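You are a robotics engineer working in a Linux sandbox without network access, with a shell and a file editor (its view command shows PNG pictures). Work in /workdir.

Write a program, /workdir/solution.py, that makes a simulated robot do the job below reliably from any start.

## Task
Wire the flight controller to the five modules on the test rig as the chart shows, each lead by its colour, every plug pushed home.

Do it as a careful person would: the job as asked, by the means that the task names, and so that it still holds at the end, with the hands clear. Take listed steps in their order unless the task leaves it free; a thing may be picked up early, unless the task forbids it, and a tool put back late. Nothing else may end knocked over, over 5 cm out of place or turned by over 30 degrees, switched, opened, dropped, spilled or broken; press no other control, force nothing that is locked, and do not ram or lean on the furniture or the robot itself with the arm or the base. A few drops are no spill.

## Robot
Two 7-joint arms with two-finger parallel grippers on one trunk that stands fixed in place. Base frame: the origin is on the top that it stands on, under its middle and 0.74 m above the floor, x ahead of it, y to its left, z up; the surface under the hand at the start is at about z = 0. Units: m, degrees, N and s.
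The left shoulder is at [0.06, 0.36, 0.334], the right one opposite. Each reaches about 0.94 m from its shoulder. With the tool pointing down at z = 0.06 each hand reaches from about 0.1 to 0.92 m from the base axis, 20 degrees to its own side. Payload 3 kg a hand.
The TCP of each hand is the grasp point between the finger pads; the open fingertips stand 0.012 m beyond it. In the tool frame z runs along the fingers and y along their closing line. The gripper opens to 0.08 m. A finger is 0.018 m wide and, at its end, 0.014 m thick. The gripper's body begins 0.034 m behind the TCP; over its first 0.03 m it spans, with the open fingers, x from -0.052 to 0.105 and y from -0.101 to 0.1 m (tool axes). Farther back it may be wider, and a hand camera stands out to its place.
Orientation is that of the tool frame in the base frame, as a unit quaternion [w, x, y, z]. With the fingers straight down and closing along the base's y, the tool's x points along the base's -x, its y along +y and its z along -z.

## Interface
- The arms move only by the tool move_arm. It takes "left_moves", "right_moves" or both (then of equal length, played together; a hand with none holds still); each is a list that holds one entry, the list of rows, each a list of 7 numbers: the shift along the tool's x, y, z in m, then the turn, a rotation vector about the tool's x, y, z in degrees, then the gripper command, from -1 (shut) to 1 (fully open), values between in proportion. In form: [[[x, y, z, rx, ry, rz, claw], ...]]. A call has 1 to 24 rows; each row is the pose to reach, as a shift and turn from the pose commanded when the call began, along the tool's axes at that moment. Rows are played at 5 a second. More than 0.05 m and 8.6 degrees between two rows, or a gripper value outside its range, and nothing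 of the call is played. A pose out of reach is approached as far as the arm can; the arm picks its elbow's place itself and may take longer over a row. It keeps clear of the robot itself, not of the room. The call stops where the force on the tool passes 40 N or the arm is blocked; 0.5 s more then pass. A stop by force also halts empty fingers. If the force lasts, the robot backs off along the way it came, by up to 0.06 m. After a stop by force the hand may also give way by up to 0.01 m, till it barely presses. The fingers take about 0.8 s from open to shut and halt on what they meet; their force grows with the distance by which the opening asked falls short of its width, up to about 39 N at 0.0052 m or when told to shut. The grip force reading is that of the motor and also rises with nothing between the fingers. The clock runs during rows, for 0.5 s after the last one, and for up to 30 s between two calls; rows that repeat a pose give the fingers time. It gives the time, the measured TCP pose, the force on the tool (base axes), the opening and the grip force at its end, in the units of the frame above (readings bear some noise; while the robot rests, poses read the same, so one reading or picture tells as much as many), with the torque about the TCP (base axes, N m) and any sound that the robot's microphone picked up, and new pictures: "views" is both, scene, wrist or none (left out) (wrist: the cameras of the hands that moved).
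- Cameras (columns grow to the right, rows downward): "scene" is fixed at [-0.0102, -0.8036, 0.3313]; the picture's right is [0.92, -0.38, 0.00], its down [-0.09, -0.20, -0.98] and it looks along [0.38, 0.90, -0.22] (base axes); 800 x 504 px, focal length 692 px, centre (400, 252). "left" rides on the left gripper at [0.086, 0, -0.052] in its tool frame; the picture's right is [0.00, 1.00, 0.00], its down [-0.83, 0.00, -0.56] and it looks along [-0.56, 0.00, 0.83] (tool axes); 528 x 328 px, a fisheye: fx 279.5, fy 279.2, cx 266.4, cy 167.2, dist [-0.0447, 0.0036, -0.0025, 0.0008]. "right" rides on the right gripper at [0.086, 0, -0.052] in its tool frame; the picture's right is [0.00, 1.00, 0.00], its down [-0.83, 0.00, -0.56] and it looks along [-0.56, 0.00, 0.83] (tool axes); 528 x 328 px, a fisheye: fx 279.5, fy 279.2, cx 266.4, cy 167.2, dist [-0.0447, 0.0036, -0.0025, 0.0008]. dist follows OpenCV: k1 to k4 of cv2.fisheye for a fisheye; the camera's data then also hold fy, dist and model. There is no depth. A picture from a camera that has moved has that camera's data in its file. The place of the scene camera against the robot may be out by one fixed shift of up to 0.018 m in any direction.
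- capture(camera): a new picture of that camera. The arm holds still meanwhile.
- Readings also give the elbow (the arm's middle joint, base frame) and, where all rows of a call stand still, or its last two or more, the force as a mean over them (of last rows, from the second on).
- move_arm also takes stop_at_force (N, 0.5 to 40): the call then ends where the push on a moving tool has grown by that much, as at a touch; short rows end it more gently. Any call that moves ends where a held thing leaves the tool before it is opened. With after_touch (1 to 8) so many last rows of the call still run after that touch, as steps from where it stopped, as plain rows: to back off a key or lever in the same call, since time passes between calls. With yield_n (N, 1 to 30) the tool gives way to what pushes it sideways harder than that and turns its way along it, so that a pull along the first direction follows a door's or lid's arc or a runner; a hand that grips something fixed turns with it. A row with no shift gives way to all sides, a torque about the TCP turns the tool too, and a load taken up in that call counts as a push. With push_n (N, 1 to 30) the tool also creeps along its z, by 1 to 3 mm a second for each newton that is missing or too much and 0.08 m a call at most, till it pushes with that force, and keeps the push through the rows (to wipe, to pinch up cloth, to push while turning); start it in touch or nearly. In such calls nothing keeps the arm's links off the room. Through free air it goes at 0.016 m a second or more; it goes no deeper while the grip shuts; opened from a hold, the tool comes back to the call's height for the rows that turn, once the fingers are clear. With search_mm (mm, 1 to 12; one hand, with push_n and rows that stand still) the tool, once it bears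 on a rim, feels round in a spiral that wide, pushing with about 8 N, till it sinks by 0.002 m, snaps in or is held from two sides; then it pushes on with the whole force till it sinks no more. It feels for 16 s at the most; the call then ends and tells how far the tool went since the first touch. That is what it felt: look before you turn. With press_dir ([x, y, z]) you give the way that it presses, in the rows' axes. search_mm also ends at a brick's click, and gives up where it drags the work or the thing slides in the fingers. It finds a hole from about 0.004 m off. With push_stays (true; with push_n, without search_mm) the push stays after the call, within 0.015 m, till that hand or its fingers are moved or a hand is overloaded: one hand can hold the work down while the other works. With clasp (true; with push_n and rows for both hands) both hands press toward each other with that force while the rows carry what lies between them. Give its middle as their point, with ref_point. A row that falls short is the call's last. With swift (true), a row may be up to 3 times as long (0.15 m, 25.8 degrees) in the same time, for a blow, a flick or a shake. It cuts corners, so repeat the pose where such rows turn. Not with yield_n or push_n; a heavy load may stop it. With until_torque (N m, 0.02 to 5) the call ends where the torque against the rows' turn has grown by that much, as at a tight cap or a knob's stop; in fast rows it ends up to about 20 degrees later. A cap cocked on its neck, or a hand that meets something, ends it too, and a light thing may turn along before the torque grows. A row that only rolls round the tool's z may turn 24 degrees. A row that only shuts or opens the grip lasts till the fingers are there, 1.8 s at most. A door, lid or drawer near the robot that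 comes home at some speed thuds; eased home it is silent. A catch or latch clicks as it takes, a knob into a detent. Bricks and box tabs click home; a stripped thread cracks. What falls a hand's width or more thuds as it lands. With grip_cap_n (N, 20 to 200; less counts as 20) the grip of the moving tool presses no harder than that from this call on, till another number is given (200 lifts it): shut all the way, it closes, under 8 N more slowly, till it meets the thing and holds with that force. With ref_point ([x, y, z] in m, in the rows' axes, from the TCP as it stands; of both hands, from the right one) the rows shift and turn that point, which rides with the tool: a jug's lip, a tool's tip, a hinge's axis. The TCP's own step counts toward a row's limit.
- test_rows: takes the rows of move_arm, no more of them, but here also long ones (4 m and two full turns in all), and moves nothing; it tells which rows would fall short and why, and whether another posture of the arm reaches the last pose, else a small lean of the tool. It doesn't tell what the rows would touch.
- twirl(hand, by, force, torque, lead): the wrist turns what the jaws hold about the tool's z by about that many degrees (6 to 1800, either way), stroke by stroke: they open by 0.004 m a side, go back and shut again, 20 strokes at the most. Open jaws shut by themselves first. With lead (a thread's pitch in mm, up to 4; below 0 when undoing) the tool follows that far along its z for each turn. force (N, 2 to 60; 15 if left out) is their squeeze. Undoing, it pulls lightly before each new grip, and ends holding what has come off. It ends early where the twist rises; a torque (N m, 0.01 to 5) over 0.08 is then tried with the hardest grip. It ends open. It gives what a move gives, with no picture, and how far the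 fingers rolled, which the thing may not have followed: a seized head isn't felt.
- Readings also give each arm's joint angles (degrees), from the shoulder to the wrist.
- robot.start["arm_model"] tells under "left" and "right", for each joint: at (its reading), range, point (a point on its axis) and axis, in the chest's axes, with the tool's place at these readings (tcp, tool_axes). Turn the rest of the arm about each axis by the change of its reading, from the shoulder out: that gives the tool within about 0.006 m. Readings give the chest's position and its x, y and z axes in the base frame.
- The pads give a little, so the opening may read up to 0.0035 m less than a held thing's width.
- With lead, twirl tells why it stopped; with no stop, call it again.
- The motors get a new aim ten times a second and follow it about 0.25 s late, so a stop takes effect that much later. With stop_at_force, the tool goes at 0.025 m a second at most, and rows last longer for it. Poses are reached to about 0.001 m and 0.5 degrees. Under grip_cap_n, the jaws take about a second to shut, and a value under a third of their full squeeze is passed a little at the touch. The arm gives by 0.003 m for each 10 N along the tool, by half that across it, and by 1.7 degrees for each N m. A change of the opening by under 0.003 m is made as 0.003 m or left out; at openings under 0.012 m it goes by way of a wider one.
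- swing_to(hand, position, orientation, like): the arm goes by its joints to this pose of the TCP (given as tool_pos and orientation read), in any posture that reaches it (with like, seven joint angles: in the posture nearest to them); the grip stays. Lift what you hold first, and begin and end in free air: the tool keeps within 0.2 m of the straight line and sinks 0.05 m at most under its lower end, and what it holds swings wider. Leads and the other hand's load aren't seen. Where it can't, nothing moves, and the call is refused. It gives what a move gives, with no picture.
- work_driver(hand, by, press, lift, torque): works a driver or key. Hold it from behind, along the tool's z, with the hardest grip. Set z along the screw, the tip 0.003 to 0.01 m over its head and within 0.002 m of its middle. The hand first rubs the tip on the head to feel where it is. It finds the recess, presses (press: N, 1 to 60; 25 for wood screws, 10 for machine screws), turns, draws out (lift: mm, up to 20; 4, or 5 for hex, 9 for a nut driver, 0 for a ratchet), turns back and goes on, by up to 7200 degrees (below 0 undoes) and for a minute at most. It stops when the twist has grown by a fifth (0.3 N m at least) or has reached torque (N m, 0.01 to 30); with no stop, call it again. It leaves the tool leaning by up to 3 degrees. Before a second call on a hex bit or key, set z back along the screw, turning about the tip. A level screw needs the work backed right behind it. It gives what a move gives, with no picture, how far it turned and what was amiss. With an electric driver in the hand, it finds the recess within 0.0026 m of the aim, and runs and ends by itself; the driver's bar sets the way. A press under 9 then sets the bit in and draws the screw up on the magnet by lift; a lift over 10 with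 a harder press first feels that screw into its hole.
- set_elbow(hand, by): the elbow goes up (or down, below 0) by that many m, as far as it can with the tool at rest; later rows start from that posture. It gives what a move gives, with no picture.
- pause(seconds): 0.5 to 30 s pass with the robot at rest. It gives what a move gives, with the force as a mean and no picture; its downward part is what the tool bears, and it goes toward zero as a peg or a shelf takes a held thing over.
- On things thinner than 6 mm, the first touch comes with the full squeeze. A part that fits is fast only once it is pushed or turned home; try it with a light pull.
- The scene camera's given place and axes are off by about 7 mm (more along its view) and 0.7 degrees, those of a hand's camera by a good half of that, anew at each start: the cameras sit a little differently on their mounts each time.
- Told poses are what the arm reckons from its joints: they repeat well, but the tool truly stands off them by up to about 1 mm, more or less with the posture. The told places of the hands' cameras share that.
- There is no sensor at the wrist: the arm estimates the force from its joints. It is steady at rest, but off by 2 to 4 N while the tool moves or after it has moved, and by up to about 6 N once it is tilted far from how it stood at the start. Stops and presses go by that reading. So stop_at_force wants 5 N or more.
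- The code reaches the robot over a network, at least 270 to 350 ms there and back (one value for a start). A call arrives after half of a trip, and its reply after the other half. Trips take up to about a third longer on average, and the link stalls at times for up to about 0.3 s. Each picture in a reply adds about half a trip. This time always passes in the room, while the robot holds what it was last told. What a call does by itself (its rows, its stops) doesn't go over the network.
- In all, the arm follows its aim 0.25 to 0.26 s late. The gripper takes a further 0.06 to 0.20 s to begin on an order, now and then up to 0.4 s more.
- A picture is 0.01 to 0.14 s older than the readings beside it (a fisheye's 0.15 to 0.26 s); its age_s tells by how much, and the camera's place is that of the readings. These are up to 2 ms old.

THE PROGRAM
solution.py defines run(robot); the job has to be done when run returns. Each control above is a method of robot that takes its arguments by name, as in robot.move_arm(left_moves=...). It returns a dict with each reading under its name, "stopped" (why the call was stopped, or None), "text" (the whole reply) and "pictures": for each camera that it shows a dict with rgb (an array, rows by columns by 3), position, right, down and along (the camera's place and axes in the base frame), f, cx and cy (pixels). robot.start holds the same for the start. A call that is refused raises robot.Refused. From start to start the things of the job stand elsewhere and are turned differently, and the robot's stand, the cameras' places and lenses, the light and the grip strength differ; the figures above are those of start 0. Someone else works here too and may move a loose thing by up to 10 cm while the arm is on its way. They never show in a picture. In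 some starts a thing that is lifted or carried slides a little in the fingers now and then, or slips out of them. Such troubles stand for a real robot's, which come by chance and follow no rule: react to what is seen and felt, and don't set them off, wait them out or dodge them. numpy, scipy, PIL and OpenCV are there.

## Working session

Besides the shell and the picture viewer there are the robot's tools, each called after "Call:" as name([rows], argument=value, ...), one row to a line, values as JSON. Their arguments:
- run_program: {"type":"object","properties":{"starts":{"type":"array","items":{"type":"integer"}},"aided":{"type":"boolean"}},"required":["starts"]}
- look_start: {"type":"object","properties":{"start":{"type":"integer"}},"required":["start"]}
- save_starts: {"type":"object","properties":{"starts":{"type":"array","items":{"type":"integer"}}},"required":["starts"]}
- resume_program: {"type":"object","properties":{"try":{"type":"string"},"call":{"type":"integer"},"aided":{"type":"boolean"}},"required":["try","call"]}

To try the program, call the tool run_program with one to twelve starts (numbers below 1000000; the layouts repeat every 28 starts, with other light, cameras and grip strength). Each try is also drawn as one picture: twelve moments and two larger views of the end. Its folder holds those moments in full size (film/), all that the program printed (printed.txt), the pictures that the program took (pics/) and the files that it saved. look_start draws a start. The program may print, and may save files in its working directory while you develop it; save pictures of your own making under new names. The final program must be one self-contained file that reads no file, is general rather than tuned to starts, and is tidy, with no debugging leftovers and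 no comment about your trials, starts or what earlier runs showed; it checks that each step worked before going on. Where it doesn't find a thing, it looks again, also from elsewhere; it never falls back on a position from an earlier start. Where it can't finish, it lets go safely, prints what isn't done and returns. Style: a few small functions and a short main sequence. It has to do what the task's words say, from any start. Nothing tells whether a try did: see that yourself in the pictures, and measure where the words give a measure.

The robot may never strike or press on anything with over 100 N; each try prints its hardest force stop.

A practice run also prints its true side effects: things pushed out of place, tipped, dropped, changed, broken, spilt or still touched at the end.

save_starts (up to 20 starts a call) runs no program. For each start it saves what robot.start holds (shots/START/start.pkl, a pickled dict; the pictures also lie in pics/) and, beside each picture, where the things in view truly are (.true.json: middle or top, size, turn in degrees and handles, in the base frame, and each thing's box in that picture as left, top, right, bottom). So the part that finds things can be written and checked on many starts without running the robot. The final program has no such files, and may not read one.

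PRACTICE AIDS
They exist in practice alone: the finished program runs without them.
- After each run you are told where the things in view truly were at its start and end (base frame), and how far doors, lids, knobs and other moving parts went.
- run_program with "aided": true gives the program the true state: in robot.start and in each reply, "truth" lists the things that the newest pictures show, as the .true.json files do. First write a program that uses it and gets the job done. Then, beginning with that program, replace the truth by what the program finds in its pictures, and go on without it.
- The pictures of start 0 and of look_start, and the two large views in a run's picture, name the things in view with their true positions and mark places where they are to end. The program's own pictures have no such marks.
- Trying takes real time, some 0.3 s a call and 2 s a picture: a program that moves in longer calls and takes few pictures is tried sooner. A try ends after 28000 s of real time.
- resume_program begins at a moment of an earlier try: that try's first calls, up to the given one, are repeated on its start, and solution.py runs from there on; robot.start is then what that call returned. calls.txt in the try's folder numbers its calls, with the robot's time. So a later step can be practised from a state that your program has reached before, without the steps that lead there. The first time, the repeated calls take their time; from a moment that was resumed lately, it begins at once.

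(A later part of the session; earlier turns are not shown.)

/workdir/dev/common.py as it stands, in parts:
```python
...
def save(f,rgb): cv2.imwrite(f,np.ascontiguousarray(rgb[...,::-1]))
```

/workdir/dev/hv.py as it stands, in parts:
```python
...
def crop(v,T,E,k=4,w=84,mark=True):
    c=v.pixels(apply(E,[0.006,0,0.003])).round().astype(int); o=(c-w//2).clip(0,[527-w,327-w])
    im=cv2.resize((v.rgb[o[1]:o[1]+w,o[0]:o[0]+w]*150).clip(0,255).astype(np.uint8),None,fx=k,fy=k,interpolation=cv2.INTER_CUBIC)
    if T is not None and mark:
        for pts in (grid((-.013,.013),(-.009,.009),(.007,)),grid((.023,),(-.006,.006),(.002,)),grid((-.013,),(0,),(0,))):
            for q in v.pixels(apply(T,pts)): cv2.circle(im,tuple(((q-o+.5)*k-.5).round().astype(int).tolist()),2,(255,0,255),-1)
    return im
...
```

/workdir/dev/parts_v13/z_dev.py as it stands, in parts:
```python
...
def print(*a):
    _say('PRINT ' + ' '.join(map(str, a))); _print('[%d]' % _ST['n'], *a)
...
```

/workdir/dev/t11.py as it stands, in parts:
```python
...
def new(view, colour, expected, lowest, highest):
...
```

```bash
cd /workdir && cat dev/parts/e_plan.py
```

```text
# ---------------------------------------------------------------- what to do next

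# A plug goes into its socket or, without one, onto the spot.
Step = namedtuple("Step", "plug grasp socket spot hoist", defaults=[None] * 4)


def standing_out(views, colour, index):
    """How far the back of a plug in this socket stands from the face, or None without a plug."""
    view = min(views, key=lambda view: abs(view.camera[1, 3] - SOCKETS[index].y))
    xs = np.arange(-0.008, -0.05, -0.0001)
    top = grid(xs, (-0.006, -0.005, 0.005, 0.006), (HALF_HEIGHT,)) + socket_place(index)
    fill = view.sample(view.mask(colour), top).reshape(len(xs), -1).mean(1)
    if fill[(xs < -0.012) & (xs > -0.022)].mean() < 0.6:
        return None
    return -xs[np.argmax((fill < 0.5) & (xs < -0.02))]


def survey(arms, wiring, station):
    """Looks down; gives the table's map and how far the plugs seen in their sockets stand out."""
    x, y, z, tilt = ((-0.03, 0, 0.26, -30), (-0.1, 0.04, 0.26, -15),
                     (-0.08, -0.04, 0.3, -28))[station]
    poses = {hand: {"middle": tool([x, y + 0.12 * side, z], 0, tilt),
                    "end": tool([x, y + 0.35 * side, z], 0, tilt),
                    "beside": tool([0.05, y + 0.48 * side, z], 0, -10)}
             for hand, side in SIDES.items()}
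    for hand in sorted(SIDES, key=lambda hand: SIDES[hand] * arms.at(hand)[1, 3]):
        arms.swing(hand, poses[hand]["end"])
    arms.openings = {hand: 0.08 for hand in SIDES}
    views = []
    for left, right in (("middle", "beside"), ("beside", "middle"), ("end", "end")):
        views += arms.look({"left": poses["left"][left], "right": poses["right"][right]})
    table = Table(views, (-0.36, -TABLE_END), (0.22, TABLE_END), 0.0015)
    outs = [standing_out(views, colour, index) for index, colour in enumerate(wiring)]
    note("survey", table=table, views=views, outs=[o and round(o * 1000, 1) for o in outs], wiring=wiring, latched=arms.latched)  # DEV
    return table, {index: out for index, out in enumerate(outs) if out is not None}


def tilts_for(index):
    """The leans of the hand that suit a socket, or laying a plug down; the best first."""
    if index is None:
        return [4, -10, 14, -20, 25]
    return [tilt for tilt in (12, 0, 22, 25) if tilt >= SOCKETS[index].tilt + 3]


def at_socket(index, tilt=None):
    """The hand's pose when it has pushed a plug into this socket."""
    tilt = tilts_for(index)[0] if tilt is None else tilt
    return tool(socket_place(index) + [-0.017, 0, 0.008], 0, tilt)


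def target(step):
    """The hand's pose at the end of the step."""
    if step.socket is not None:
        return at_socket(step.socket, step.grasp.tilt)
    turn = 100 * np.sign(step.grasp.turn) if abs(step.grasp.turn) > 90 else 0
    return grasp_pose(step.spot, step.grasp._replace(turn=turn))


def route(step):
    """The poses that the hand passes in the step."""
    start, goal = grasp_pose(step.plug, step.grasp), target(step)
    return [above(start), start, *carry_path(start, goal, step.hoist), goal]


class Planner:
    """So that no loose plug gets shut in under a lead that is plugged in, the leads are first
    laid beside the rig, the topmost first, and then fetched and wired one by one."""

    def __init__(self, arms, table, wiring, seated):
        self.arms, self.table, self.seated = arms, table, seated
        self.ends = {c: [i for i, colour in enumerate(wiring) if colour == c] for c in LEADS}
        self.empty = {c: [i for i in self.ends[c] if i not in seated] for c in LEADS}
        self.unwired = [c for c in LEADS if self.empty[c]]
        self.loose = {c: plugs[:len(self.empty[c])] for c in self.unwired
                      if (plugs := list(filter(self.is_loose, table.plugs(c))))}
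        self.in_front = [c for c, plugs in self.loose.items() if len(self.empty[c]) == 2
                         and not any(plug.x > 0.04 for plug in plugs)]
        self.spots = cache(self.spots)

    def is_loose(self, plug):
        """Whether what looks like a plug is neither in a socket nor part of an arm's foot."""
        return (all(np.hypot(plug.x + 0.01, plug.y - SOCKETS[index].y) > 0.02
                    for index in self.seated.intersection(self.ends[plug.colour]))
                and all(np.hypot(*(plug[1:3] - self.arms.foot(hand))) > 0.11 for hand in SIDES))

    def other_end(self, plug):
        others = [(p.x, p.y) for p in self.loose[plug.colour] if p != plug]
        others += [(-0.034, SOCKETS[i].y) for i in self.ends[plug.colour] if i in self.seated]
        return others[0] if others else (min(plug.x - 0.05, -0.15), plug.y)

    def next_lead(self, failures):
        """A half wired lead, else one to be laid aside, else the next from the middle out;
        a lead that keeps giving trouble has to wait."""
        def rank(colour):
            outer = max(abs(SOCKETS[index].y) for index in self.ends[colour])
            burden = sum(min(max(self.table.lies_on(other, colour)
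                                 - self.table.lies_on(colour, other), 0), 8)
                         for other in self.loose if other != colour) / 8
            if len(self.empty[colour]) == 1:
                return burden
            if colour in self.in_front:
                far_out = any(abs(plug.y) > RIG_END for plug in self.loose[colour])
                return 20 + burden - outer - 0.3 * far_out
            return 40 + burden + outer

        return min(self.loose, key=lambda colour: rank(colour) + len(failures[colour]) ** 2 / 3)

    def own_socket(self, plug):
        """The socket that leaves the lead untwisted: its cord keeps the curl that it lay in."""
        def curl(end):
            x, y = np.subtract(self.other_end(end), end[1:3])
            return np.sin(np.arctan2(y, x) - np.radians(end.heading))

        right = sum(curl(end) if end == plug else -curl(end) for end in self.loose[plug.colour]) > 0
        return self.ends[plug.colour][int(right)]

    def spots(self, colour, index, y, anchor, swerve=0.0):
        """Places near y for a plug on its way to a socket, each with the trouble of fetching it.
        The lead's other end is at anchor; by swerve its cord turns the plug away from there."""
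        rows = grid(np.arange(-0.23, -0.09, 0.015), y + np.arange(-0.12, 0.13, 0.02))
        ways = rows[:, :2] - anchor
        rows[:, 2] = swerve * np.degrees(np.arctan2(ways[:, 1], ways[:, 0]))
        spans = np.linalg.norm(ways, axis=1)
        costs = (3 * self.table.nearness(other_than(colour), rows[:, :2]) + 2 * abs(rows[:, 1] - y)
                 + 20 * abs(spans - spans.clip(0.21 if swerve else 0.08, 0.27))
                 + 2 * ramp(rows[:, 0] + self.arms.rig[0, 3], 0.3, 0.18) ** 2
                 + ramp(rows[:, 0], -0.11, -0.095) * abs(rows[:, 2]) / 35)
        spots = []
        for cost, row in zip(costs, rows):
            fetches = [[tool([*row[:2], CARRY_Z], row[2], tilt), at_socket(index, tilt)]
                       for tilt in tilts_for(index)[:2]]
            strain = min(self.arms.strain(hand, poses) for hand, poses in product(SIDES, fetches))
            spots.append((cost + strain, Plug(colour, *row)))
        return sorted(spots)

    def free_spot(self, plug, y, hand):
        """The trouble of laying a plug down near y with this hand, and the best place for it."""
        spots = self.spots(plug.colour, self.empty[plug.colour][0], y, self.other_end(plug))
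        return min((cost + self.arms.strain(hand, [tool([spot.x, spot.y, CARRY_Z], 0, 15)]), spot)
                   for cost, spot in spots[:40])

    def landing(self, colour, hand, first):
        """The trouble of plugging one end in with this hand, and the best place for the other."""
        second, = set(self.ends[colour]) - {first}
        spots = self.spots(colour, second, SOCKETS[second].y, (-0.055, SOCKETS[first].y), 0.5)
        return min((cost + self.arms.strain(hand, laying_out((x, y), at_socket(first))), (x, y))
                   for cost, (_, x, y, *_) in spots[:40])

    def hoisting(self, plug, hand, landing):
        """The trouble and the way of lifting a lead so that its other plug is dragged little."""
        ideal = laid([*self.other_end(plug), plug.heading], grid((0.085,), (0,)))[0, 0]
        top = self.arms.within(hand, (min(ideal[0], 0), ideal[1]), 0)
        return 10 * np.linalg.norm(top - ideal), Hoist(tuple(top), landing)

    def parking(self, plug, hand):
        """The trouble and the step of laying a lead beside the rig, on this hand's side."""
        places = grid((0.13,), SIDES[hand] * np.arange(0.44, 0.565, 0.01))[:, :2]
        costs = (6 * self.table.nearness(other_than(plug.colour), places)
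                 + 8 * (abs(places[:, 1]) - 0.44))
        x, y = places[costs.argmin()]
        first = self.own_socket(plug)
        later = self.landing(plug.colour, hand, first)[0] + min(
            self.arms.strain(hand, [off_rig(goal, CARRY_Z), goal])
            for goal in (at_socket(first, tilt) for tilt in tilts_for(first)))
        drag, hoist = self.hoisting(plug, hand, (x - 0.3, y - 0.03 * SIDES[hand]))
        step = Step(plug, spot=Plug(plug.colour, x, y, 0), hoist=hoist)
        return costs.min() + min(later, 8) + drag, step

    def first_end(self, plug, hand, first):
        """The trouble and the step of plugging one end in, the other landing before its socket."""
        cost, landing = self.landing(plug.colour, hand, first)
        drag, hoist = self.hoisting(plug, hand, landing)
        twisted = first != self.own_socket(plug)
        return cost + drag + 10 * twisted, Step(plug, socket=first, hoist=hoist)

    def aims(self, plug, hand):
        """What this hand might do with the plug, each with its trouble."""
        empty = self.empty[plug.colour]
        if len(empty) == 1:
            cost, spot = self.free_spot(plug, SOCKETS[empty[0]].y, hand)
            return [(0, Step(plug, socket=empty[0])), (cost + 3, Step(plug, spot=spot))]
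        cost, step = self.parking(plug, hand)
        if plug.colour in self.in_front and len(self.in_front) > 1:
            return [(cost, step)]
        aims = [self.first_end(plug, hand, first) for first in empty]
        return aims + [(cost + 4, step)] * (plug.colour in self.in_front)

    def grasps(self, aim, hand):
        """The grips that keep the hand clear of the rig, each with its trouble."""
        plug, entry = aim.plug, way_in(self.table, aim.plug)
        awkward = (3 * covered(self.table, plug) + 2 * crowding(self.table, plug).sum()
                   + abs(plug.heading) / 90)
        turns = list(dict.fromkeys(-np.clip(plug.heading, -turn, turn) for turn in (0, 12, 25)))
        if aim.spot and not aim.hoist and abs(plug.heading) > 90:
            turns.append(-180 * np.sign(plug.heading))
        for (count, tilt), turn in product(enumerate(tilts_for(aim.socket)), turns):
            grasp = Grasp(hand, tilt, turn)
            if all(clear_of_rig(grasp_pose(plug, grasp, along=a), self.seated) for a in (0, entry)):
                yield awkward + 0.25 * count + min(abs(turn), 40) / 30, grasp

    def steps(self, colour, failed):
        """The ways to go on with a lead, the best first; those like one that failed come later."""
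        found = []
        for plug, hand in product(self.loose[colour], SIDES):
            for cost, aim in self.aims(plug, hand):
                for trouble, grasp in self.grasps(aim, hand):
                    step = aim._replace(grasp=grasp)
                    strain = self.arms.strain(hand, route(step))
                    repeats = sum(alike(step, other) for other in failed if other)
                    if strain < 12:
                        found.append((cost + trouble + strain + repeats, step))
        found.sort(key=lambda option: option[0])
        note("options", best=[(round(c, 1), s) for c, s in found[:1]], loose=[p for v in self.loose.values() for p in v])  # DEV
        return [step for _, step in found]


def alike(step, other):
    """From 0 for steps with different plugs to 2 for the same step."""
    same_plug = np.hypot(step.plug.x - other.plug.x, step.plug.y - other.plug.y) < 0.02
    return same_plug * (0.5 + 0.5 * (step.grasp.hand == other.grasp.hand)
                        + 0.5 * (step.grasp == other.grasp) + 0.5 * (step.socket == other.socket))


# ---------------------------------------------------------------- the job

def bring(arms, planner, step, plug, table, tries):
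    """Picks the plug up and plugs it in or lays it down."""
    hand = step.grasp.hand
    try:
        if step.socket is not None:
            plug = look_from_behind(arms, plug, step.grasp)
        held = pick(arms, plug, step.grasp, table, planner.seated, tries)
        if step.socket is None:
            return lay_down(arms, hand, target(step), step.hoist)
        try:
            check_lean(held, plug.colour, step.socket)
            goal = holding(held, socket_place(step.socket) - [0.017, 0, 0])
            carry(arms, hand, carry_path(arms.at(hand), goal, step.hoist))
            plug_in(arms, hand, plug.colour, step.socket, held)
        except Setback:
            if holds_plug(arms, hand):
                _, spot = planner.free_spot(step.plug, SOCKETS[step.socket].y, hand)
                lay_down(arms, hand, grasp_pose(spot, step.grasp._replace(turn=0)))
            raise
        planner.seated.add(step.socket)
    finally:
        let_go(arms, hand)


def pull_clear(arms, planner, plug, tries):
    """Moves a plug that cannot be gripped where it lies, by the cord; each try differently."""
    viewer = min(SIDES, key=lambda hand: arms.strain(hand, [viewpoint(plug)]))
    seen, table = look_closely(arms, viewer, plug)
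    spots = {hand: planner.free_spot(plug, np.clip(plug.y, -RIG_END, RIG_END), hand)[1]
             for hand in SIDES}
    random = np.random.default_rng(tries)
    ways = [(cost + arms.strain(hand, poses) + random.uniform(0, 0.1 * tries), hand, action, poses)
            for hand in SIDES
            for action, options in ((tow, tows(table, seen, planner.seated, spots[hand])),
                                    (rake, rakes(table, seen, planner.seated)))
            for cost, poses in options]
    ways.sort(key=lambda way: way[0])
    for hand, group in groupby(ways[:15], lambda way: way[1]):
        arms.take_turn(hand, plug.x, plug.y)
        for _, _, action, poses in group:
            if arms.reaches(hand, poses):
                try:
                    return action(arms, hand, poses)
                finally:
                    let_go(arms, hand)
    raise Setback(f"the {plug.colour} lead offers no hold")


def advance(arms, planner, colour, failed):
    """Takes the best step with a lead that the arm can do; a plug that stays put after two steps
    is moved by its cord. failed collects the steps tried since the lead last got on."""
    steps, plugs = planner.steps(colour, failed), planner.loose[colour]
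    troubled = steps[0].plug if steps and len(failed) < 4 else plugs[len(failed) % len(plugs)]
    if steps and len(failed) > 1 and all(failed[-2:]) and alike(steps[0], failed[-1]):
        steps = []
    failed.append(steps[0] if steps else None)
    for (hand, plug), group in groupby(steps[:10], lambda step: (step.grasp.hand, step.plug)):
        seen, table = look_closely(arms, hand, plug)
        for step in group:
            if (leaning_clear(table, seen, step.grasp, planner.seated)
                    and arms.reaches(hand, route(step._replace(plug=seen)))):
                failed[-1] = step
                note("step", step=step)  # DEV
                bring(arms, planner, step, seen, table, len(failed))
                if step.socket is not None or step.hoist:
                    failed.clear()
                return
    pull_clear(arms, planner, troubled, len(failed))


def press_home(arms, index, out):
    """Grips a plug in its socket and pushes it firmly once more; tells whether it could."""
    plug = Plug(None, HALF_LENGTH - out, SOCKETS[index].y, 0, z=SOCKET_Z)
    goal = grasp_pose(plug, Grasp(None, tilts_for(index)[0], 0))
    hand = min(SIDES, key=lambda hand: arms.strain(hand, [goal]))
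    arms.take_turn(hand, -0.06, plug.y)
    arms.openings[hand] = 0.027
    note("again", index=index, out=out * 1000)  # DEV
    try:
        if (arms.move({hand: moved(goal, [-0.03, 0, 0.06])})
                and arms.move({hand: moved(goal, [-0.005, 0, 0.025])}, stop_at_force=12)
                and arms.move({hand: goal}, stop_at_force=12)):
            arms.grip(hand, 0)
            note("regripped", width=arms.width(hand))  # DEV
            if arms.width(hand) > 0.015:
                press(arms, hand, np.linalg.inv(goal) @ plug_frame(plug), 0.0025, 25)
                return True
        return False
    finally:
        arms.grip(hand, 0.027)
        let_go(arms, hand)


def wire(arms, wiring, seated, pressed):
    """Works plug by plug, each time from a new look, and notes the sockets that hold a plug in
    seated. As moving a lead tugs at the others, all plugs are pressed again at the end."""
    failures, misses, colour = defaultdict(list), 0, None
    for rounds_left in range(50, -1, -1):
        table, outs = survey(arms, wiring, (misses + len(failures[colour])) % 3)
        seated.update(outs)
        if arms.latched < len(seated):
            seated.intersection_update(outs)
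        planner = Planner(arms, table, wiring, seated)
        if not rounds_left or misses > 3 or not planner.unwired and seated <= pressed:
            return
        misses += 1
        try:
            if not planner.unwired:
                pressed.update(index for index in sorted(seated - pressed)
                               if press_home(arms, index, outs.get(index, 2 * HALF_LENGTH)))
            elif planner.loose and (len(planner.loose) == len(planner.unwired) or misses > 2):
                misses, colour = 0, planner.next_lead(failures)
                pressed.clear()
                advance(arms, planner, colour, failures[colour])
        except (Setback, arms.robot.Refused) as setback:
            print(f"Trying again: {setback}.")


def report(seated, pressed):
    troubles = {"Not plugged in": set(range(len(SOCKETS))) - seated,
                "Not checked for being home": seated - pressed}
    for trouble, indices in troubles.items():
        if indices:
            print(f"{trouble}: {', '.join(SOCKETS[index].name for index in sorted(indices))}.")
    if not any(troubles.values()):
        print("All five leads are plugged in and pushed home.")


def run(robot):
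    arms, seated, pressed = Arms(robot), set(), set()
    try:
        find_rig(arms)
        wire(arms, read_chart(arms), seated, pressed)
    except (Setback, robot.Refused) as setback:
        print(f"Giving up: {setback}.")
    for hand in SIDES:
        arms.step_aside(hand)
    report(seated, pressed)
```

```bash
cd /workdir && python3 -c "
from PIL import Image
fs=['04_528s','07_1405s','08_1940s','09_2395s']
ims=[Image.open(f'runs/049_start315/film/{f}.png').convert('RGB') for f in fs]
print(ims[0].size)
W,H=ims[0].size
box=(int(W*0.35),int(H*0.25),int(W*0.85),int(H*0.8))
cs=[i.crop(box).resize((800,int(800*(box[3]-box[1])/(box[2]-box[0]))),Image.LANCZOS) for i in ims]
w,h=cs[0].size
o=Image.new('RGB',(2*w,2*h))
for k,c in enumerate(cs): o.paste(c,((k%2)*w,(k//2)*h))
o.save('/tmp/f315.png')
"; cat dev/parts/d_hand.py | sed -n 1,120p; sed -n 188,215p dev/parts/d_hand.py
```

```text
(640, 400)
# ---------------------------------------------------------------- picking up and laying down

Grasp = namedtuple("Grasp", "hand tilt turn")
# A lead is lifted by one plug till the hand is over top; its other plug comes down at landing.
Hoist = namedtuple("Hoist", "top landing")

HAND_OUTLINE = np.vstack([grid((-0.052,), np.linspace(-0.04, 0.04, 5), (-0.034, -0.1)),
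                          grid((-0.042, 0.042), (-0.07, 0.07), (-0.034, -0.1)),
                          grid((-0.033, 0.033), (-0.1, 0.1), (-0.034, -0.1)),
                          grid((0.105,), (-0.03, 0.03), (-0.05,)),
                          grid((-0.009, 0.009), (-0.032, 0.032), (0.012,))])
FINGER = grid(np.linspace(-0.012, 0.008, 11), np.linspace(0.013, 0.031, 9))
NEAR_FINGER = grid(np.linspace(-0.018, 0.014, 11), np.linspace(0.013, 0.034, 9))
BESIDE_TIP = grid(np.linspace(0.011, 0.027, 9), (-0.012, -0.009, 0.009, 0.012))
HOVER_Z = 0.065
CARRY_Z = 0.075
HOIST_Z = 0.48


def beside_rig(x, y):
    return abs(y) > RIG_END + (0.03 if x > 0.04 else 0.1)


def grasp_pose(plug, grasp, gap=0.0015, along=0.0):
    """The hand's pose round a plug, with the fingertips this far above its underside."""
    sin, cos = np.sin(np.radians(grasp.tilt)), np.cos(np.radians(grasp.tilt))
    place = [along - 0.003 - 0.012 * sin, 0, 0.012 * cos + 0.009 * abs(sin) + gap - HALF_HEIGHT]
    return plug_frame(plug, grasp.turn) @ tool(place, 0, grasp.tilt)


def clear_of_rig(hand_pose, seated):
    """Whether the hand keeps off the modules and its fingers off the plugs in these sockets."""
    x, y, z = apply(hand_pose, HAND_OUTLINE).T
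    on_rig = ((abs(y) < np.where(x < 0.07, RIG_END, 0.25)) & (z < 0.15)
              & (x > np.where(z > 0.065, 0.003, -0.005)))
    x, y, _ = apply(hand_pose, grid((-0.009, 0.009), np.linspace(-0.03, 0.03, 7), (0.006,))).T
    return not on_rig.any() and not any(((x > -0.03) & (abs(y - SOCKETS[index].y) < 0.012)).any()
                                        for index in seated)


def crowding(table, plug, along=0.0, inward=0.0):
    """How much of the place for each finger is taken by leads; plugs near it count far more."""
    def share(points, side, colours):
        return table.clutter(plug, (points + [along, -inward, 0]) * [1, side, 1], colours)
    return np.array([share(FINGER, side, LEADS) + 5 * share(NEAR_FINGER, side, ["thick"])
                     for side in (1, -1)])


def covered(table, plug):
    return table.clutter(plug, BODY * 0.9, other_than(plug.colour)) > 0.04


def way_in(table, plug):
    """Where along the plug the fingers come down: off it, if other leads must be pushed away."""
    if not covered(table, plug) and crowding(table, plug).max() < 0.4:
        return 0.0
    return min(np.arange(-0.045, 0.04, 0.005),
               key=lambda along: crowding(table, plug, along).sum() + max(-along, 1.8 * along))


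def viewpoint(plug):
    """The hand's pose that brings its camera right above the plug."""
    x = min(plug.x + 0.05, 0.16 if beside_rig(plug.x, plug.y) else 0.0)
    return tool([x, plug.y, 0.15], 0, np.interp(x, [0.09, 0.16], [-22, -12]))


def look_closely(arms, hand, plug):
    """Finds the plug again from nearby; gives it and the map of its surroundings."""
    arms.take_turn(hand, *viewpoint(plug)[:2, 3])
    view, = arms.look({hand: viewpoint(plug)})
    table = Table([view], (plug.x - 0.11, plug.y - 0.11), (plug.x + 0.11, plug.y + 0.11), 0.0008)
    near = [p for p in table.plugs(plug.colour) if np.hypot(p.x - plug.x, p.y - plug.y) < 0.012]
    note("close", table=table, plugs=near, plug=plug, views=[view])  # DEV
    if not near:
        raise Setback(f"the {plug.colour} plug is no longer where it was")
    return near[0], table


def above(hand_pose):
    """The same pose higher up: over the aerials near the rig, but low near the shoulders."""
    return at_height(hand_pose, np.interp(hand_pose[0, 3], [-0.13, -0.08], [0.08, 0.16]))


def body_mask(view, colour):
    return view.mask("pale" if colour == "white" else colour)


def find_sleeve(view, colour, expected, lowest, highest):
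    """Where the black sleeve leaves a plug's back, in the plug's expected frame, or None."""
    value = np.log(view.rgb.max(2) + 0.2)
    arc = np.radians(np.linspace(-10, 190, 15))
    ring = np.stack([0 * arc, np.cos(arc), np.sin(arc)], 1)
    cell = 0.00015
    backs = grid((-HALF_LENGTH,), np.arange(-0.003, 0.003, cell), np.arange(lowest, highest, cell))

    def around(image, off):
        places = apply(expected, backs[:, None] + ring * (RELIEF_RADIUS + off))
        return view.sample(image, places).mean(1)

    darkness = around(value, 0.0012) - around(value, -0.0009)
    outline = around(value, 0.0005) - around(value, -0.0005)
    on_body = around(body_mask(view, colour), 0.0015) + 0.1
    best = np.argmax(outline * ramp(darkness, 0, 0.6) * on_body)
    return backs[best] if darkness[best] >= 0.3 else None


def look_from_behind(arms, plug, grasp):
    """Gives the plug with its pitch, as a kink in its cord may prop its back up."""
    down = grasp_pose(plug, grasp)
    arms.openings[grasp.hand] = 0.035
    arms.move({grasp.hand: above(down)})
    view, = arms.look({grasp.hand: at_height(down, HOVER_Z + 0.002 * grasp.tilt)}, step=0.025)
    back = find_sleeve(view, plug.colour, plug_frame(plug), -0.003, 0.021)
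    rise = 0 if back is None else max(back[2], 0)
    note("behind", back=back if back is None else back[1:] * 1000, views=[view], colour=plug.colour, expected=plug_frame(plug))  # DEV
    return plug._replace(z=plug.z + rise / 2, pitch=-np.degrees(np.arcsin(rise / 0.03)))


def close_on(arms, hand, down, goal, opening):
    """Comes down with the fingers so far open, slides along to the goal and shuts them."""
def off_rig(hand_pose, z):
    """The pose at another height, drawn back from the rig's face unless it is beside the rig."""
    x, y, _ = hand_pose[:3, 3]
    return frame([x if beside_rig(x, y) else min(x, -0.055), y, z], hand_pose[:3, :3])


def laying_out(landing, goal):
    """Poses that set a hanging plug down and draw its cord toward the goal, so it falls flat."""
    x, y = off_rig(goal, 0)[:2, 3] - landing
    line = pose([*landing, 0], np.degrees(np.arctan2(y, x)))
    return [line @ frame([along, 0, z], goal[:3, :3])
            for along, z in ((0.015, HOIST_Z), (0.015, 0.42), (0.125, 0.36), (0.2, 0.29))]


def carry_path(start, goal, hoist=None):
    """Up and over the goal; with hoist, the whole lead is lifted and laid out again."""
    x, y = start[:2, 3]
    path = [at_height(start, CARRY_Z)]
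    if hoist:
        path += [off_rig(start, 0.12), frame([*hoist.top, HOIST_Z], start[:3, :3]),
                 *laying_out(hoist.landing, goal), off_rig(goal, 0.16)]
    elif x > (room_to_turn := np.interp(start[1, 1], [0.3, 1], [-0.12, -0.065])):
        path.append(frame([room_to_turn, y, CARRY_Z], start[:3, :3]))
    return path + [off_rig(goal, CARRY_Z)]


def carry(arms, hand, path):
    width = arms.width(hand)
```

View /tmp/f315.png

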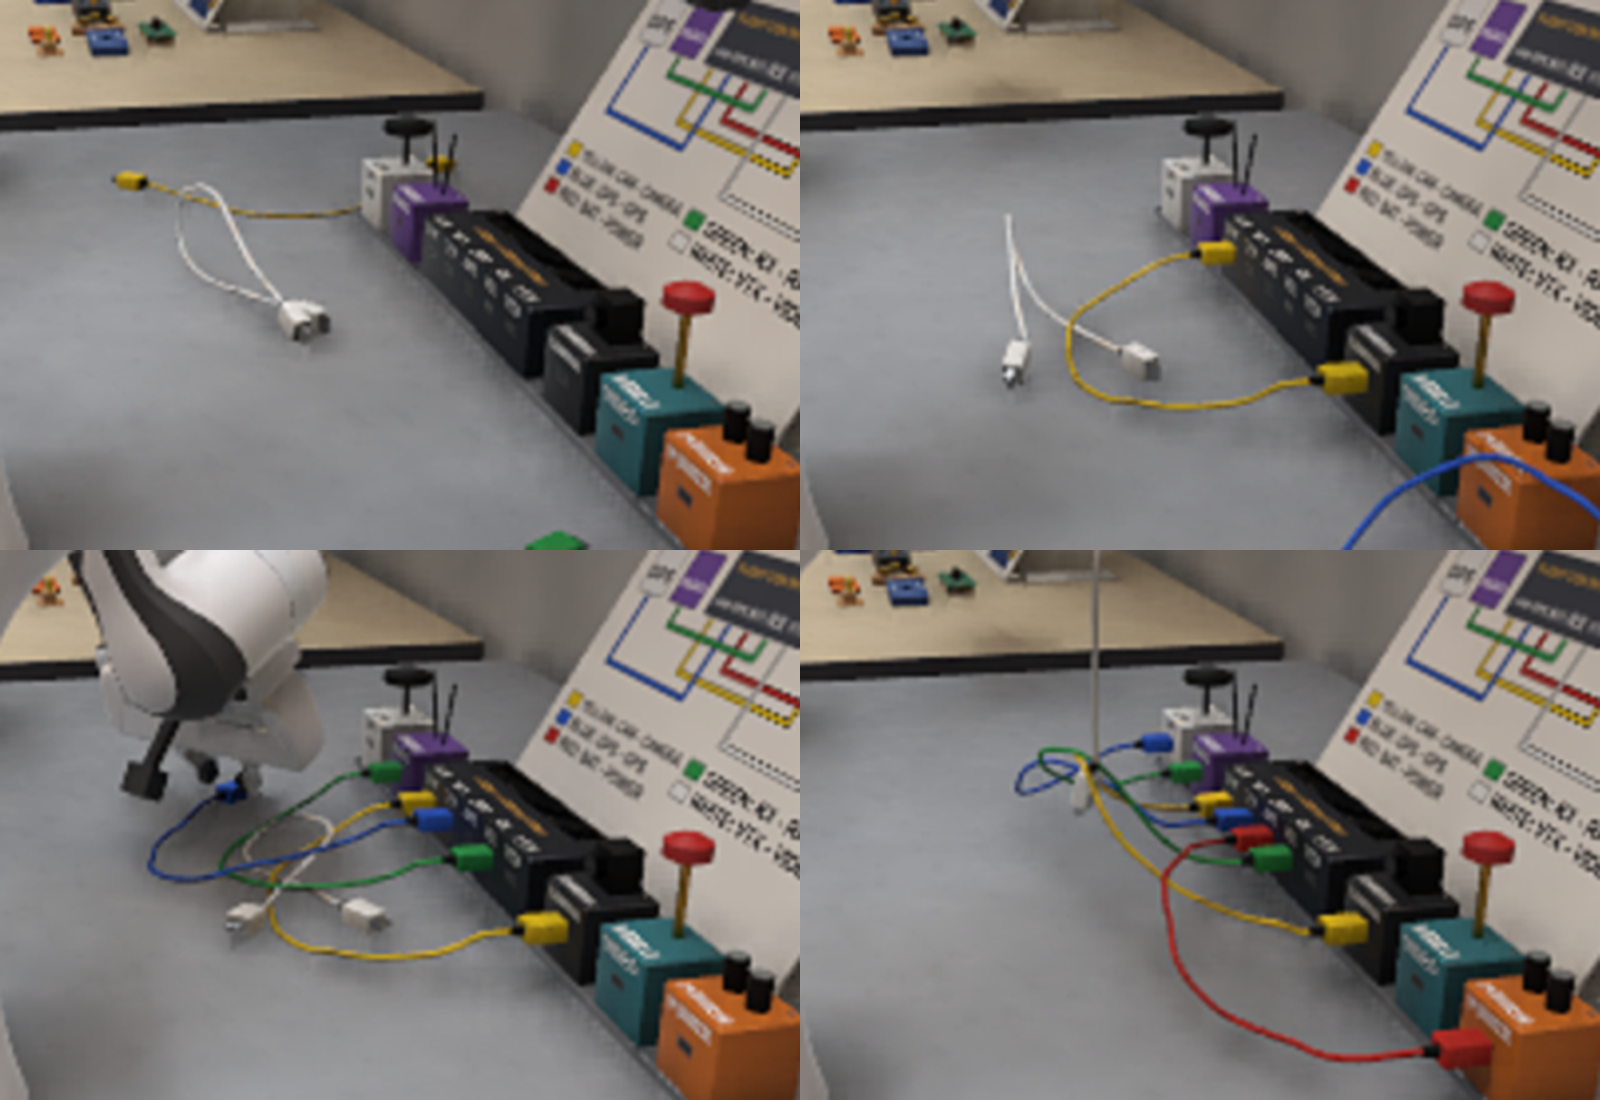

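```bash
cd /workdir && cat dev/offcal.py; echo ------; cat dev/mkx.py; echo ------; cat dev/x_go.py; echo ------; cat dev/build.py; echo -----; cat dev/parts/z_dev.py; echo -----; cat dev/tl.py; ls dev; ls runs | tail -20
```

```text
# usage: offcal.py RUN rigx rigy : calibration from a final-build run's pictures -> log.pkl
exec(open('/workdir/dev/lib.py').read())
import json
from PIL import Image
d=rundir(sys.argv[1])
def pic(n):
    j=json.load(open(f'{d}/pics/{n}.json')); j['rgb']=np.array(Image.open(f'{d}/pics/{n}.png').convert('RGB'))
    return View(n.split('_')[1],j)
class A: pass
a=A(); a.rig=pose([float(sys.argv[2]),float(sys.argv[3]),0]); a.mounts={h:np.zeros(6) for h in SIDES}
names=[f.split('/')[-1][:-4] for f in sorted(glob.glob(d+'/pics/*.png'))]
V=[pic(n) for n in names if 5<int(n[:3])<38]
print(fit_rig(a,V,(0.018,0.008,0.003)),a.rig[:2,3],NOTES[-1][1]['counts'])
pickle.dump(dict(tag='calibrated',rig=a.rig,mounts=a.mounts,n=0),open(d+'/log.pkl','wb'))
if len(sys.argv)>4:
    W=[pic(n).place(a.rig,a.mounts[n.split('_')[1]]) for n in names if n[:3] in sys.argv[4:]]
    T=Table(W,(-0.36,-TABLE_END),(0.22,TABLE_END),0.0015); print(T.plugs('white'))
------
# usage: mkx.py RUN exp.py : builds solution with an experiment that knows that run's calibration
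exec(open('/workdir/dev/lib.py').read())
import subprocess
l=[l for l in load(sys.argv[1]) if l['tag']=='calibrated'][-1]
head='''
def resumed(robot):
    arms = Arms(_Proxy(robot)); arms.rig = np.array(%r); arms.mounts = {k: np.array(v) for k, v in %r.items()}
    return arms
WIRING = 'blue green yellow blue red green white yellow white red'.split()
def plug_truth(arms, colour, camera='scene'):
    d = arms.robot.capture(camera=camera); T = d.get('truth'); T = T['things'] if isinstance(T, dict) else T
    out = []
    for t in T or []:
        if t['name'] == colour + ' plug':
            p = apply(np.linalg.inv(arms.rig), t['centre']) * 1000
            out.append('(%%d,%%d,%%d yaw%%s tilt%%s z%%s)' %% (*p, t.get('yaw'), t.get('tilt'), t.get('foot_top_z')))
    return ' '.join(out)
'''%(l['rig'].tolist(),{k:v.tolist() for k,v in l['mounts'].items()})
open('/tmp/x.py','w').write(head+open(sys.argv[2]).read())
subprocess.run(['python3','/workdir/dev/build.py','/tmp/x.py'])
------
def run(robot):
    arms = resumed(robot); _ST['arms'] = arms
    seated, pressed = set(), set()
    global survey, advance
    old, old_advance, count = survey, advance, [0]
    def survey(*a):
        r = old(*a); count[0] += 1
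        if count[0] == 1: arms.latched = len(r[1])
        return r
    def advance(arms, planner, colour, failed):
        if count[0] == 1 and TOW:
            return pull_clear(arms, planner, max(planner.loose[colour], key=lambda p: p.x), 3)
        return old_advance(arms, planner, colour, failed)
    wire(arms, WIRING, seated, pressed)
    for hand in SIDES: arms.step_aside(hand)
    report(seated, pressed)
TOW = False
------
import sys,glob,re
P='/workdir/dev/parts/'
core=''.join(open(f).read() for f in sorted(glob.glob(P+'[a-e]_*.py')))
if len(sys.argv)>1 and sys.argv[1]=='final':
    out=''.join(l for l in core.splitlines(True) if not l.rstrip().endswith('# DEV'))
else:
    out=core+open(P+'z_dev.py').read()+(open(sys.argv[1]).read() if len(sys.argv)>1 else '')
compile(out,'s','exec'); open('/workdir/solution.py','w').write(out); print(len(out.splitlines()),'lines')
-----


# DEVHOOKS
import pickle as _pk, os as _os
_LOG = []; _TXT = []; _ST = dict(n=0, arms=None)
_COL = dict(red=(255, 0, 0), yellow=(255, 255, 0), green=(0, 255, 0), blue=(60, 60, 255), white=(255, 255, 255), black=(0, 0, 0))
_print = print
def print(*a):
    _say('PRINT ' + ' '.join(map(str, a))); _print('[%d]' % _ST['n'], *a)
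def _say(s):
    with open('notes.txt', 'a') as f: f.write('%3d %s\n' % (_ST['n'], s))
def _f(v):
    if isinstance(v, Plug): return '%s(%.0f,%.0f,%.0f s%.2f)' % (v.colour[0], v.x * 1e3, v.y * 1e3, v.heading, v.score)
    if isinstance(v, Step): return '%s %s %s%s' % (_f(v.plug), _f(v.grasp), v.socket if v.spot is None else '>%.0f,%.0f' % (v.spot.x * 1e3, v.spot.y * 1e3), ' ^%.0f,%.0f' % tuple(np.array(v.hoist[1]) * 1e3) if v.hoist else '')
    if isinstance(v, Grasp): return '%s/%d/%d' % (v.hand, v.tilt, v.turn)
    if isinstance(v, np.ndarray): return '[' + ' '.join('%.3g' % (round(x, 4)) for x in v.ravel()) + ']'
    if isinstance(v, (float, np.floating)): return '%.3g' % v
    if isinstance(v, (list, tuple)): return '(' + ' '.join(map(_f, v)) + ')'
    if isinstance(v, dict): return ' '.join('%s:%s' % (k, _f(x)) for k, x in v.items())
    return str(v)
def _plain(v):
    if isinstance(v, View): return dict(hand=v.hand, camera=v.camera, pic=v.lens)
    if isinstance(v, (list, tuple)): return [_plain(x) for x in v]
    if isinstance(v, dict): return {k: _plain(x) for k, x in v.items()}
    return v
def note(tag, **k):
    arms = k.pop('arms', None); k.pop('table', None); A = _ST['arms']
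    if 'hand' in k: k['at'] = A.at(k['hand'])
    if tag in ('gripped', 'survey', 'sight', 'carried'): k['J'] = ' | '.join(' '.join('%d' % a for a in A.reading[h + '_joint angles']) for h in ([k['hand']] if 'hand' in k else SIDES))
    if tag == 'survey': k['t'] = int(A.reading['clock'])
    with open('log.pkl', 'ab') as f: _pk.dump(dict(_plain(k), tag=tag, n=_ST['n'], truth=_ST.get('truth'), rig=A.rig), f)
    _say(tag + ' ' + _f({a: b for a, b in k.items() if a not in ('views', 'expected', 'rig', 'mounts', 'wiring', 'seen', 'at', 'hand')}))
class _Proxy:
    def __init__(s, r): s._r = r; s.start = r.start; s.Refused = r.Refused; _ST['aided'] = 'truth' in r.start
    def __getattr__(s, name):
        def call(**k):
            d = getattr(s._r, name)(**k); _ST['n'] += 1
            if d.get('truth'): _ST['truth'] = d['truth']
            extra = [l[:150] for l in d['text'].split('\n') if l.startswith('heard') and 'snap' not in l or ('reach' in l or 'short' in l) and 'every row' not in l]
            if name != 'set_elbow' and (d.get('stopped') or extra): _say('   ! %s %s %s' % (name, d.get('stopped') or '', extra))
            return d
        return call
_run, _init, _move = run, Arms.__init__, Arms.move
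def _init2(s, r): _init(s, r); _ST['arms'] = s
def _move2(s, goals, *a, **k):
    ok = _move(s, goals, *a, **k)
    if not ok: _say('   ! move missed ' + _f({h: (g[:3, 3], row_between(s.at(h), g), s.force(h)) for h, g in goals.items()}))
    return ok
Arms.__init__, Arms.move = _init2, _move2
def run(robot):
    _run(_Proxy(robot))
    _print('clock', _ST['arms'].reading['clock'], 'calls', _ST['n'])
-----
import sys,re,glob
# usage: tl.py RUN [from to] : one line per cycle
d=glob.glob('/workdir/runs/'+sys.argv[1]+('*' if '_' not in sys.argv[1] else ''))[0]
a,b=(int(sys.argv[2]),int(sys.argv[3])) if len(sys.argv)>3 else (0,9999)
line='';nt=0;pu=[]
def flush():
    global line,nt,pu
    if line: print(line+(' tests-%d'%nt if nt else ''))
    line='';nt=0
for l in open(d+'/notes.txt'):
    n=int(l.split()[0]); t=l.split(None,1)[1].strip()
    if not a<=n<=b: continue
    t=re.sub(r' s[\d.]+\)',')',t)
    if t.startswith('survey'):
        flush(); o=re.search(r'outs:\((.*?)\)',t).group(1).split(); line='%d %s L%s'%(n,''.join('.' if x=='None' else '#' for x in o),re.search(r'latched:(\S+)',t).group(1))
    elif t.startswith('options'):
        m=re.search(r'best:\(\((\S+) ',t); line+=' $'+(m.group(1) if m else 'none')
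    elif t.startswith('step'): line+=' '+t[10:].replace('left','L').replace('right','R')
    elif t.startswith('behind'):
        m=re.search(r'back:\[(\S+) (\S+)\]',t); line+=' b?' if not m else ' b%s'%m.group(2) if abs(float(m.group(2)))>1 else ''
    elif t.startswith('refused'): line+=' REFUSED'
    elif t.startswith('pick'): line+=(' crowd'+re.search(r'crowd:(.*)',t).group(1) if '[0 0]' not in t else '')+(' e'+re.search(r'entry:(\S+)',t).group(1) if not re.search(r'entry:-?0 ',t) else '')
    elif t.startswith(('gripped','pinched')):
        w=float(re.search(r'width:(\S+)',t).group(1))*1e3
        if abs(w-17.1)>.5: line+=' %s%.1f'%(t[0],w)
    elif t.startswith('held'):
        m=re.search(r'back:\[(\S+) (\S+)\] pitch:(\S+)',t); 
        if max(abs(float(m.group(1))),abs(float(m.group(2))))>2.2 or abs(float(m.group(3)))>5: line+=' held(%s,%s,%s)'%m.groups()
    elif t.startswith('sight') and 'None' in t: line+=' nohole'
    elif t.startswith('feel'): line+=' feel'+re.search(r'depth:(\S+)',t).group(1)
    elif t.startswith('push'):
        pu.append(t)
        if 'snap:True' in t: line+=' SNAP%d/%s'%(len(pu),re.search(r'force:\[(\S+)',t).group(1)); pu=[]
    elif t.startswith('! test_rows'): nt+=1
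    elif t.startswith('! move missed'):
        m=re.search(r'missed (\w)\w+:\(\[(.*?)\] \[(.*?)\] \[(.*?)\]',t); g,w,f=([float(x) for x in m.group(i).split()] for i in (2,3,4))
        line+=' [%d>%d,%d,%d short%d F%d,%d,%d]'%(n,*[x*1e3 for x in g],1e3*sum(x*x for x in w[:3])**.5,*f)
    elif t.startswith('! move_arm'):
        if 'limit at' in t: line+=' !!'+re.search(r'limit at (\d+)',t).group(1)+'N'
        elif 'changed by' in t: line+=' !f'
        elif 'out of reach' in t: line+=' !reach('+(re.search(r': ([^:;]*); short',t) or re.search('(.)',t)).group(1)[-18:]+')'
        elif 'heard' not in t: line+=' !'+t[11:70]
        if 'heard' in t: line+=' '+re.search(r"heard[^']*",t).group(0)
    elif t.startswith('swing'): line+=' SWING'
    elif t.startswith('PRINT'): line+=' => '+t[6:].replace('Trying again: ','')[:34]
flush()
build.py
bv.py
cal.py
cal2.py
common.py
cv.py
det.py
e1.py
e2.py
e3.py
e4.py
ed.py
hv.py
lay.pkl
lay.py
lib.py
ls.py
m2.py
mkx.py
motion.py
offcal.py
parts
parts_v10
parts_v11
parts_v12
parts_v13
parts_v2
parts_v3
parts_v4
parts_v5
parts_v6
parts_v7
parts_v8
parts_v9
pu.py
rmap.py
show.py
solution_v3.py
solution_v4.py
sv.py
sv2.py
sweep.py
sweep2.py
t.py
t1.py
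t10.py
t11.py
t12.py
t13.py
t14.py
t15.py
t16.py
t17.py
t18.py
t19.py
t2.py
t20.py
t21.py
t22.py
t3.py
t4.py
t5.py
t6.py
t7.py
t8.py
t9.py
tl.py
v1.py
x_crept.py
x_go.py
x_go2.py
x_home.py
x_lift.py
x_look.py
x_post.py
x_reach.py
x_room.py
x_tip.py
x_tow.py
044_start293
044_start294
044_start300
044_start305
045_start293
046_start293
047_start293
048_start293
049_start308
049_start312
049_start315
049_start317
049_start321
049_start322
049_start324
049_start325
049_start329
049_start333
049_start334
049_start335
```

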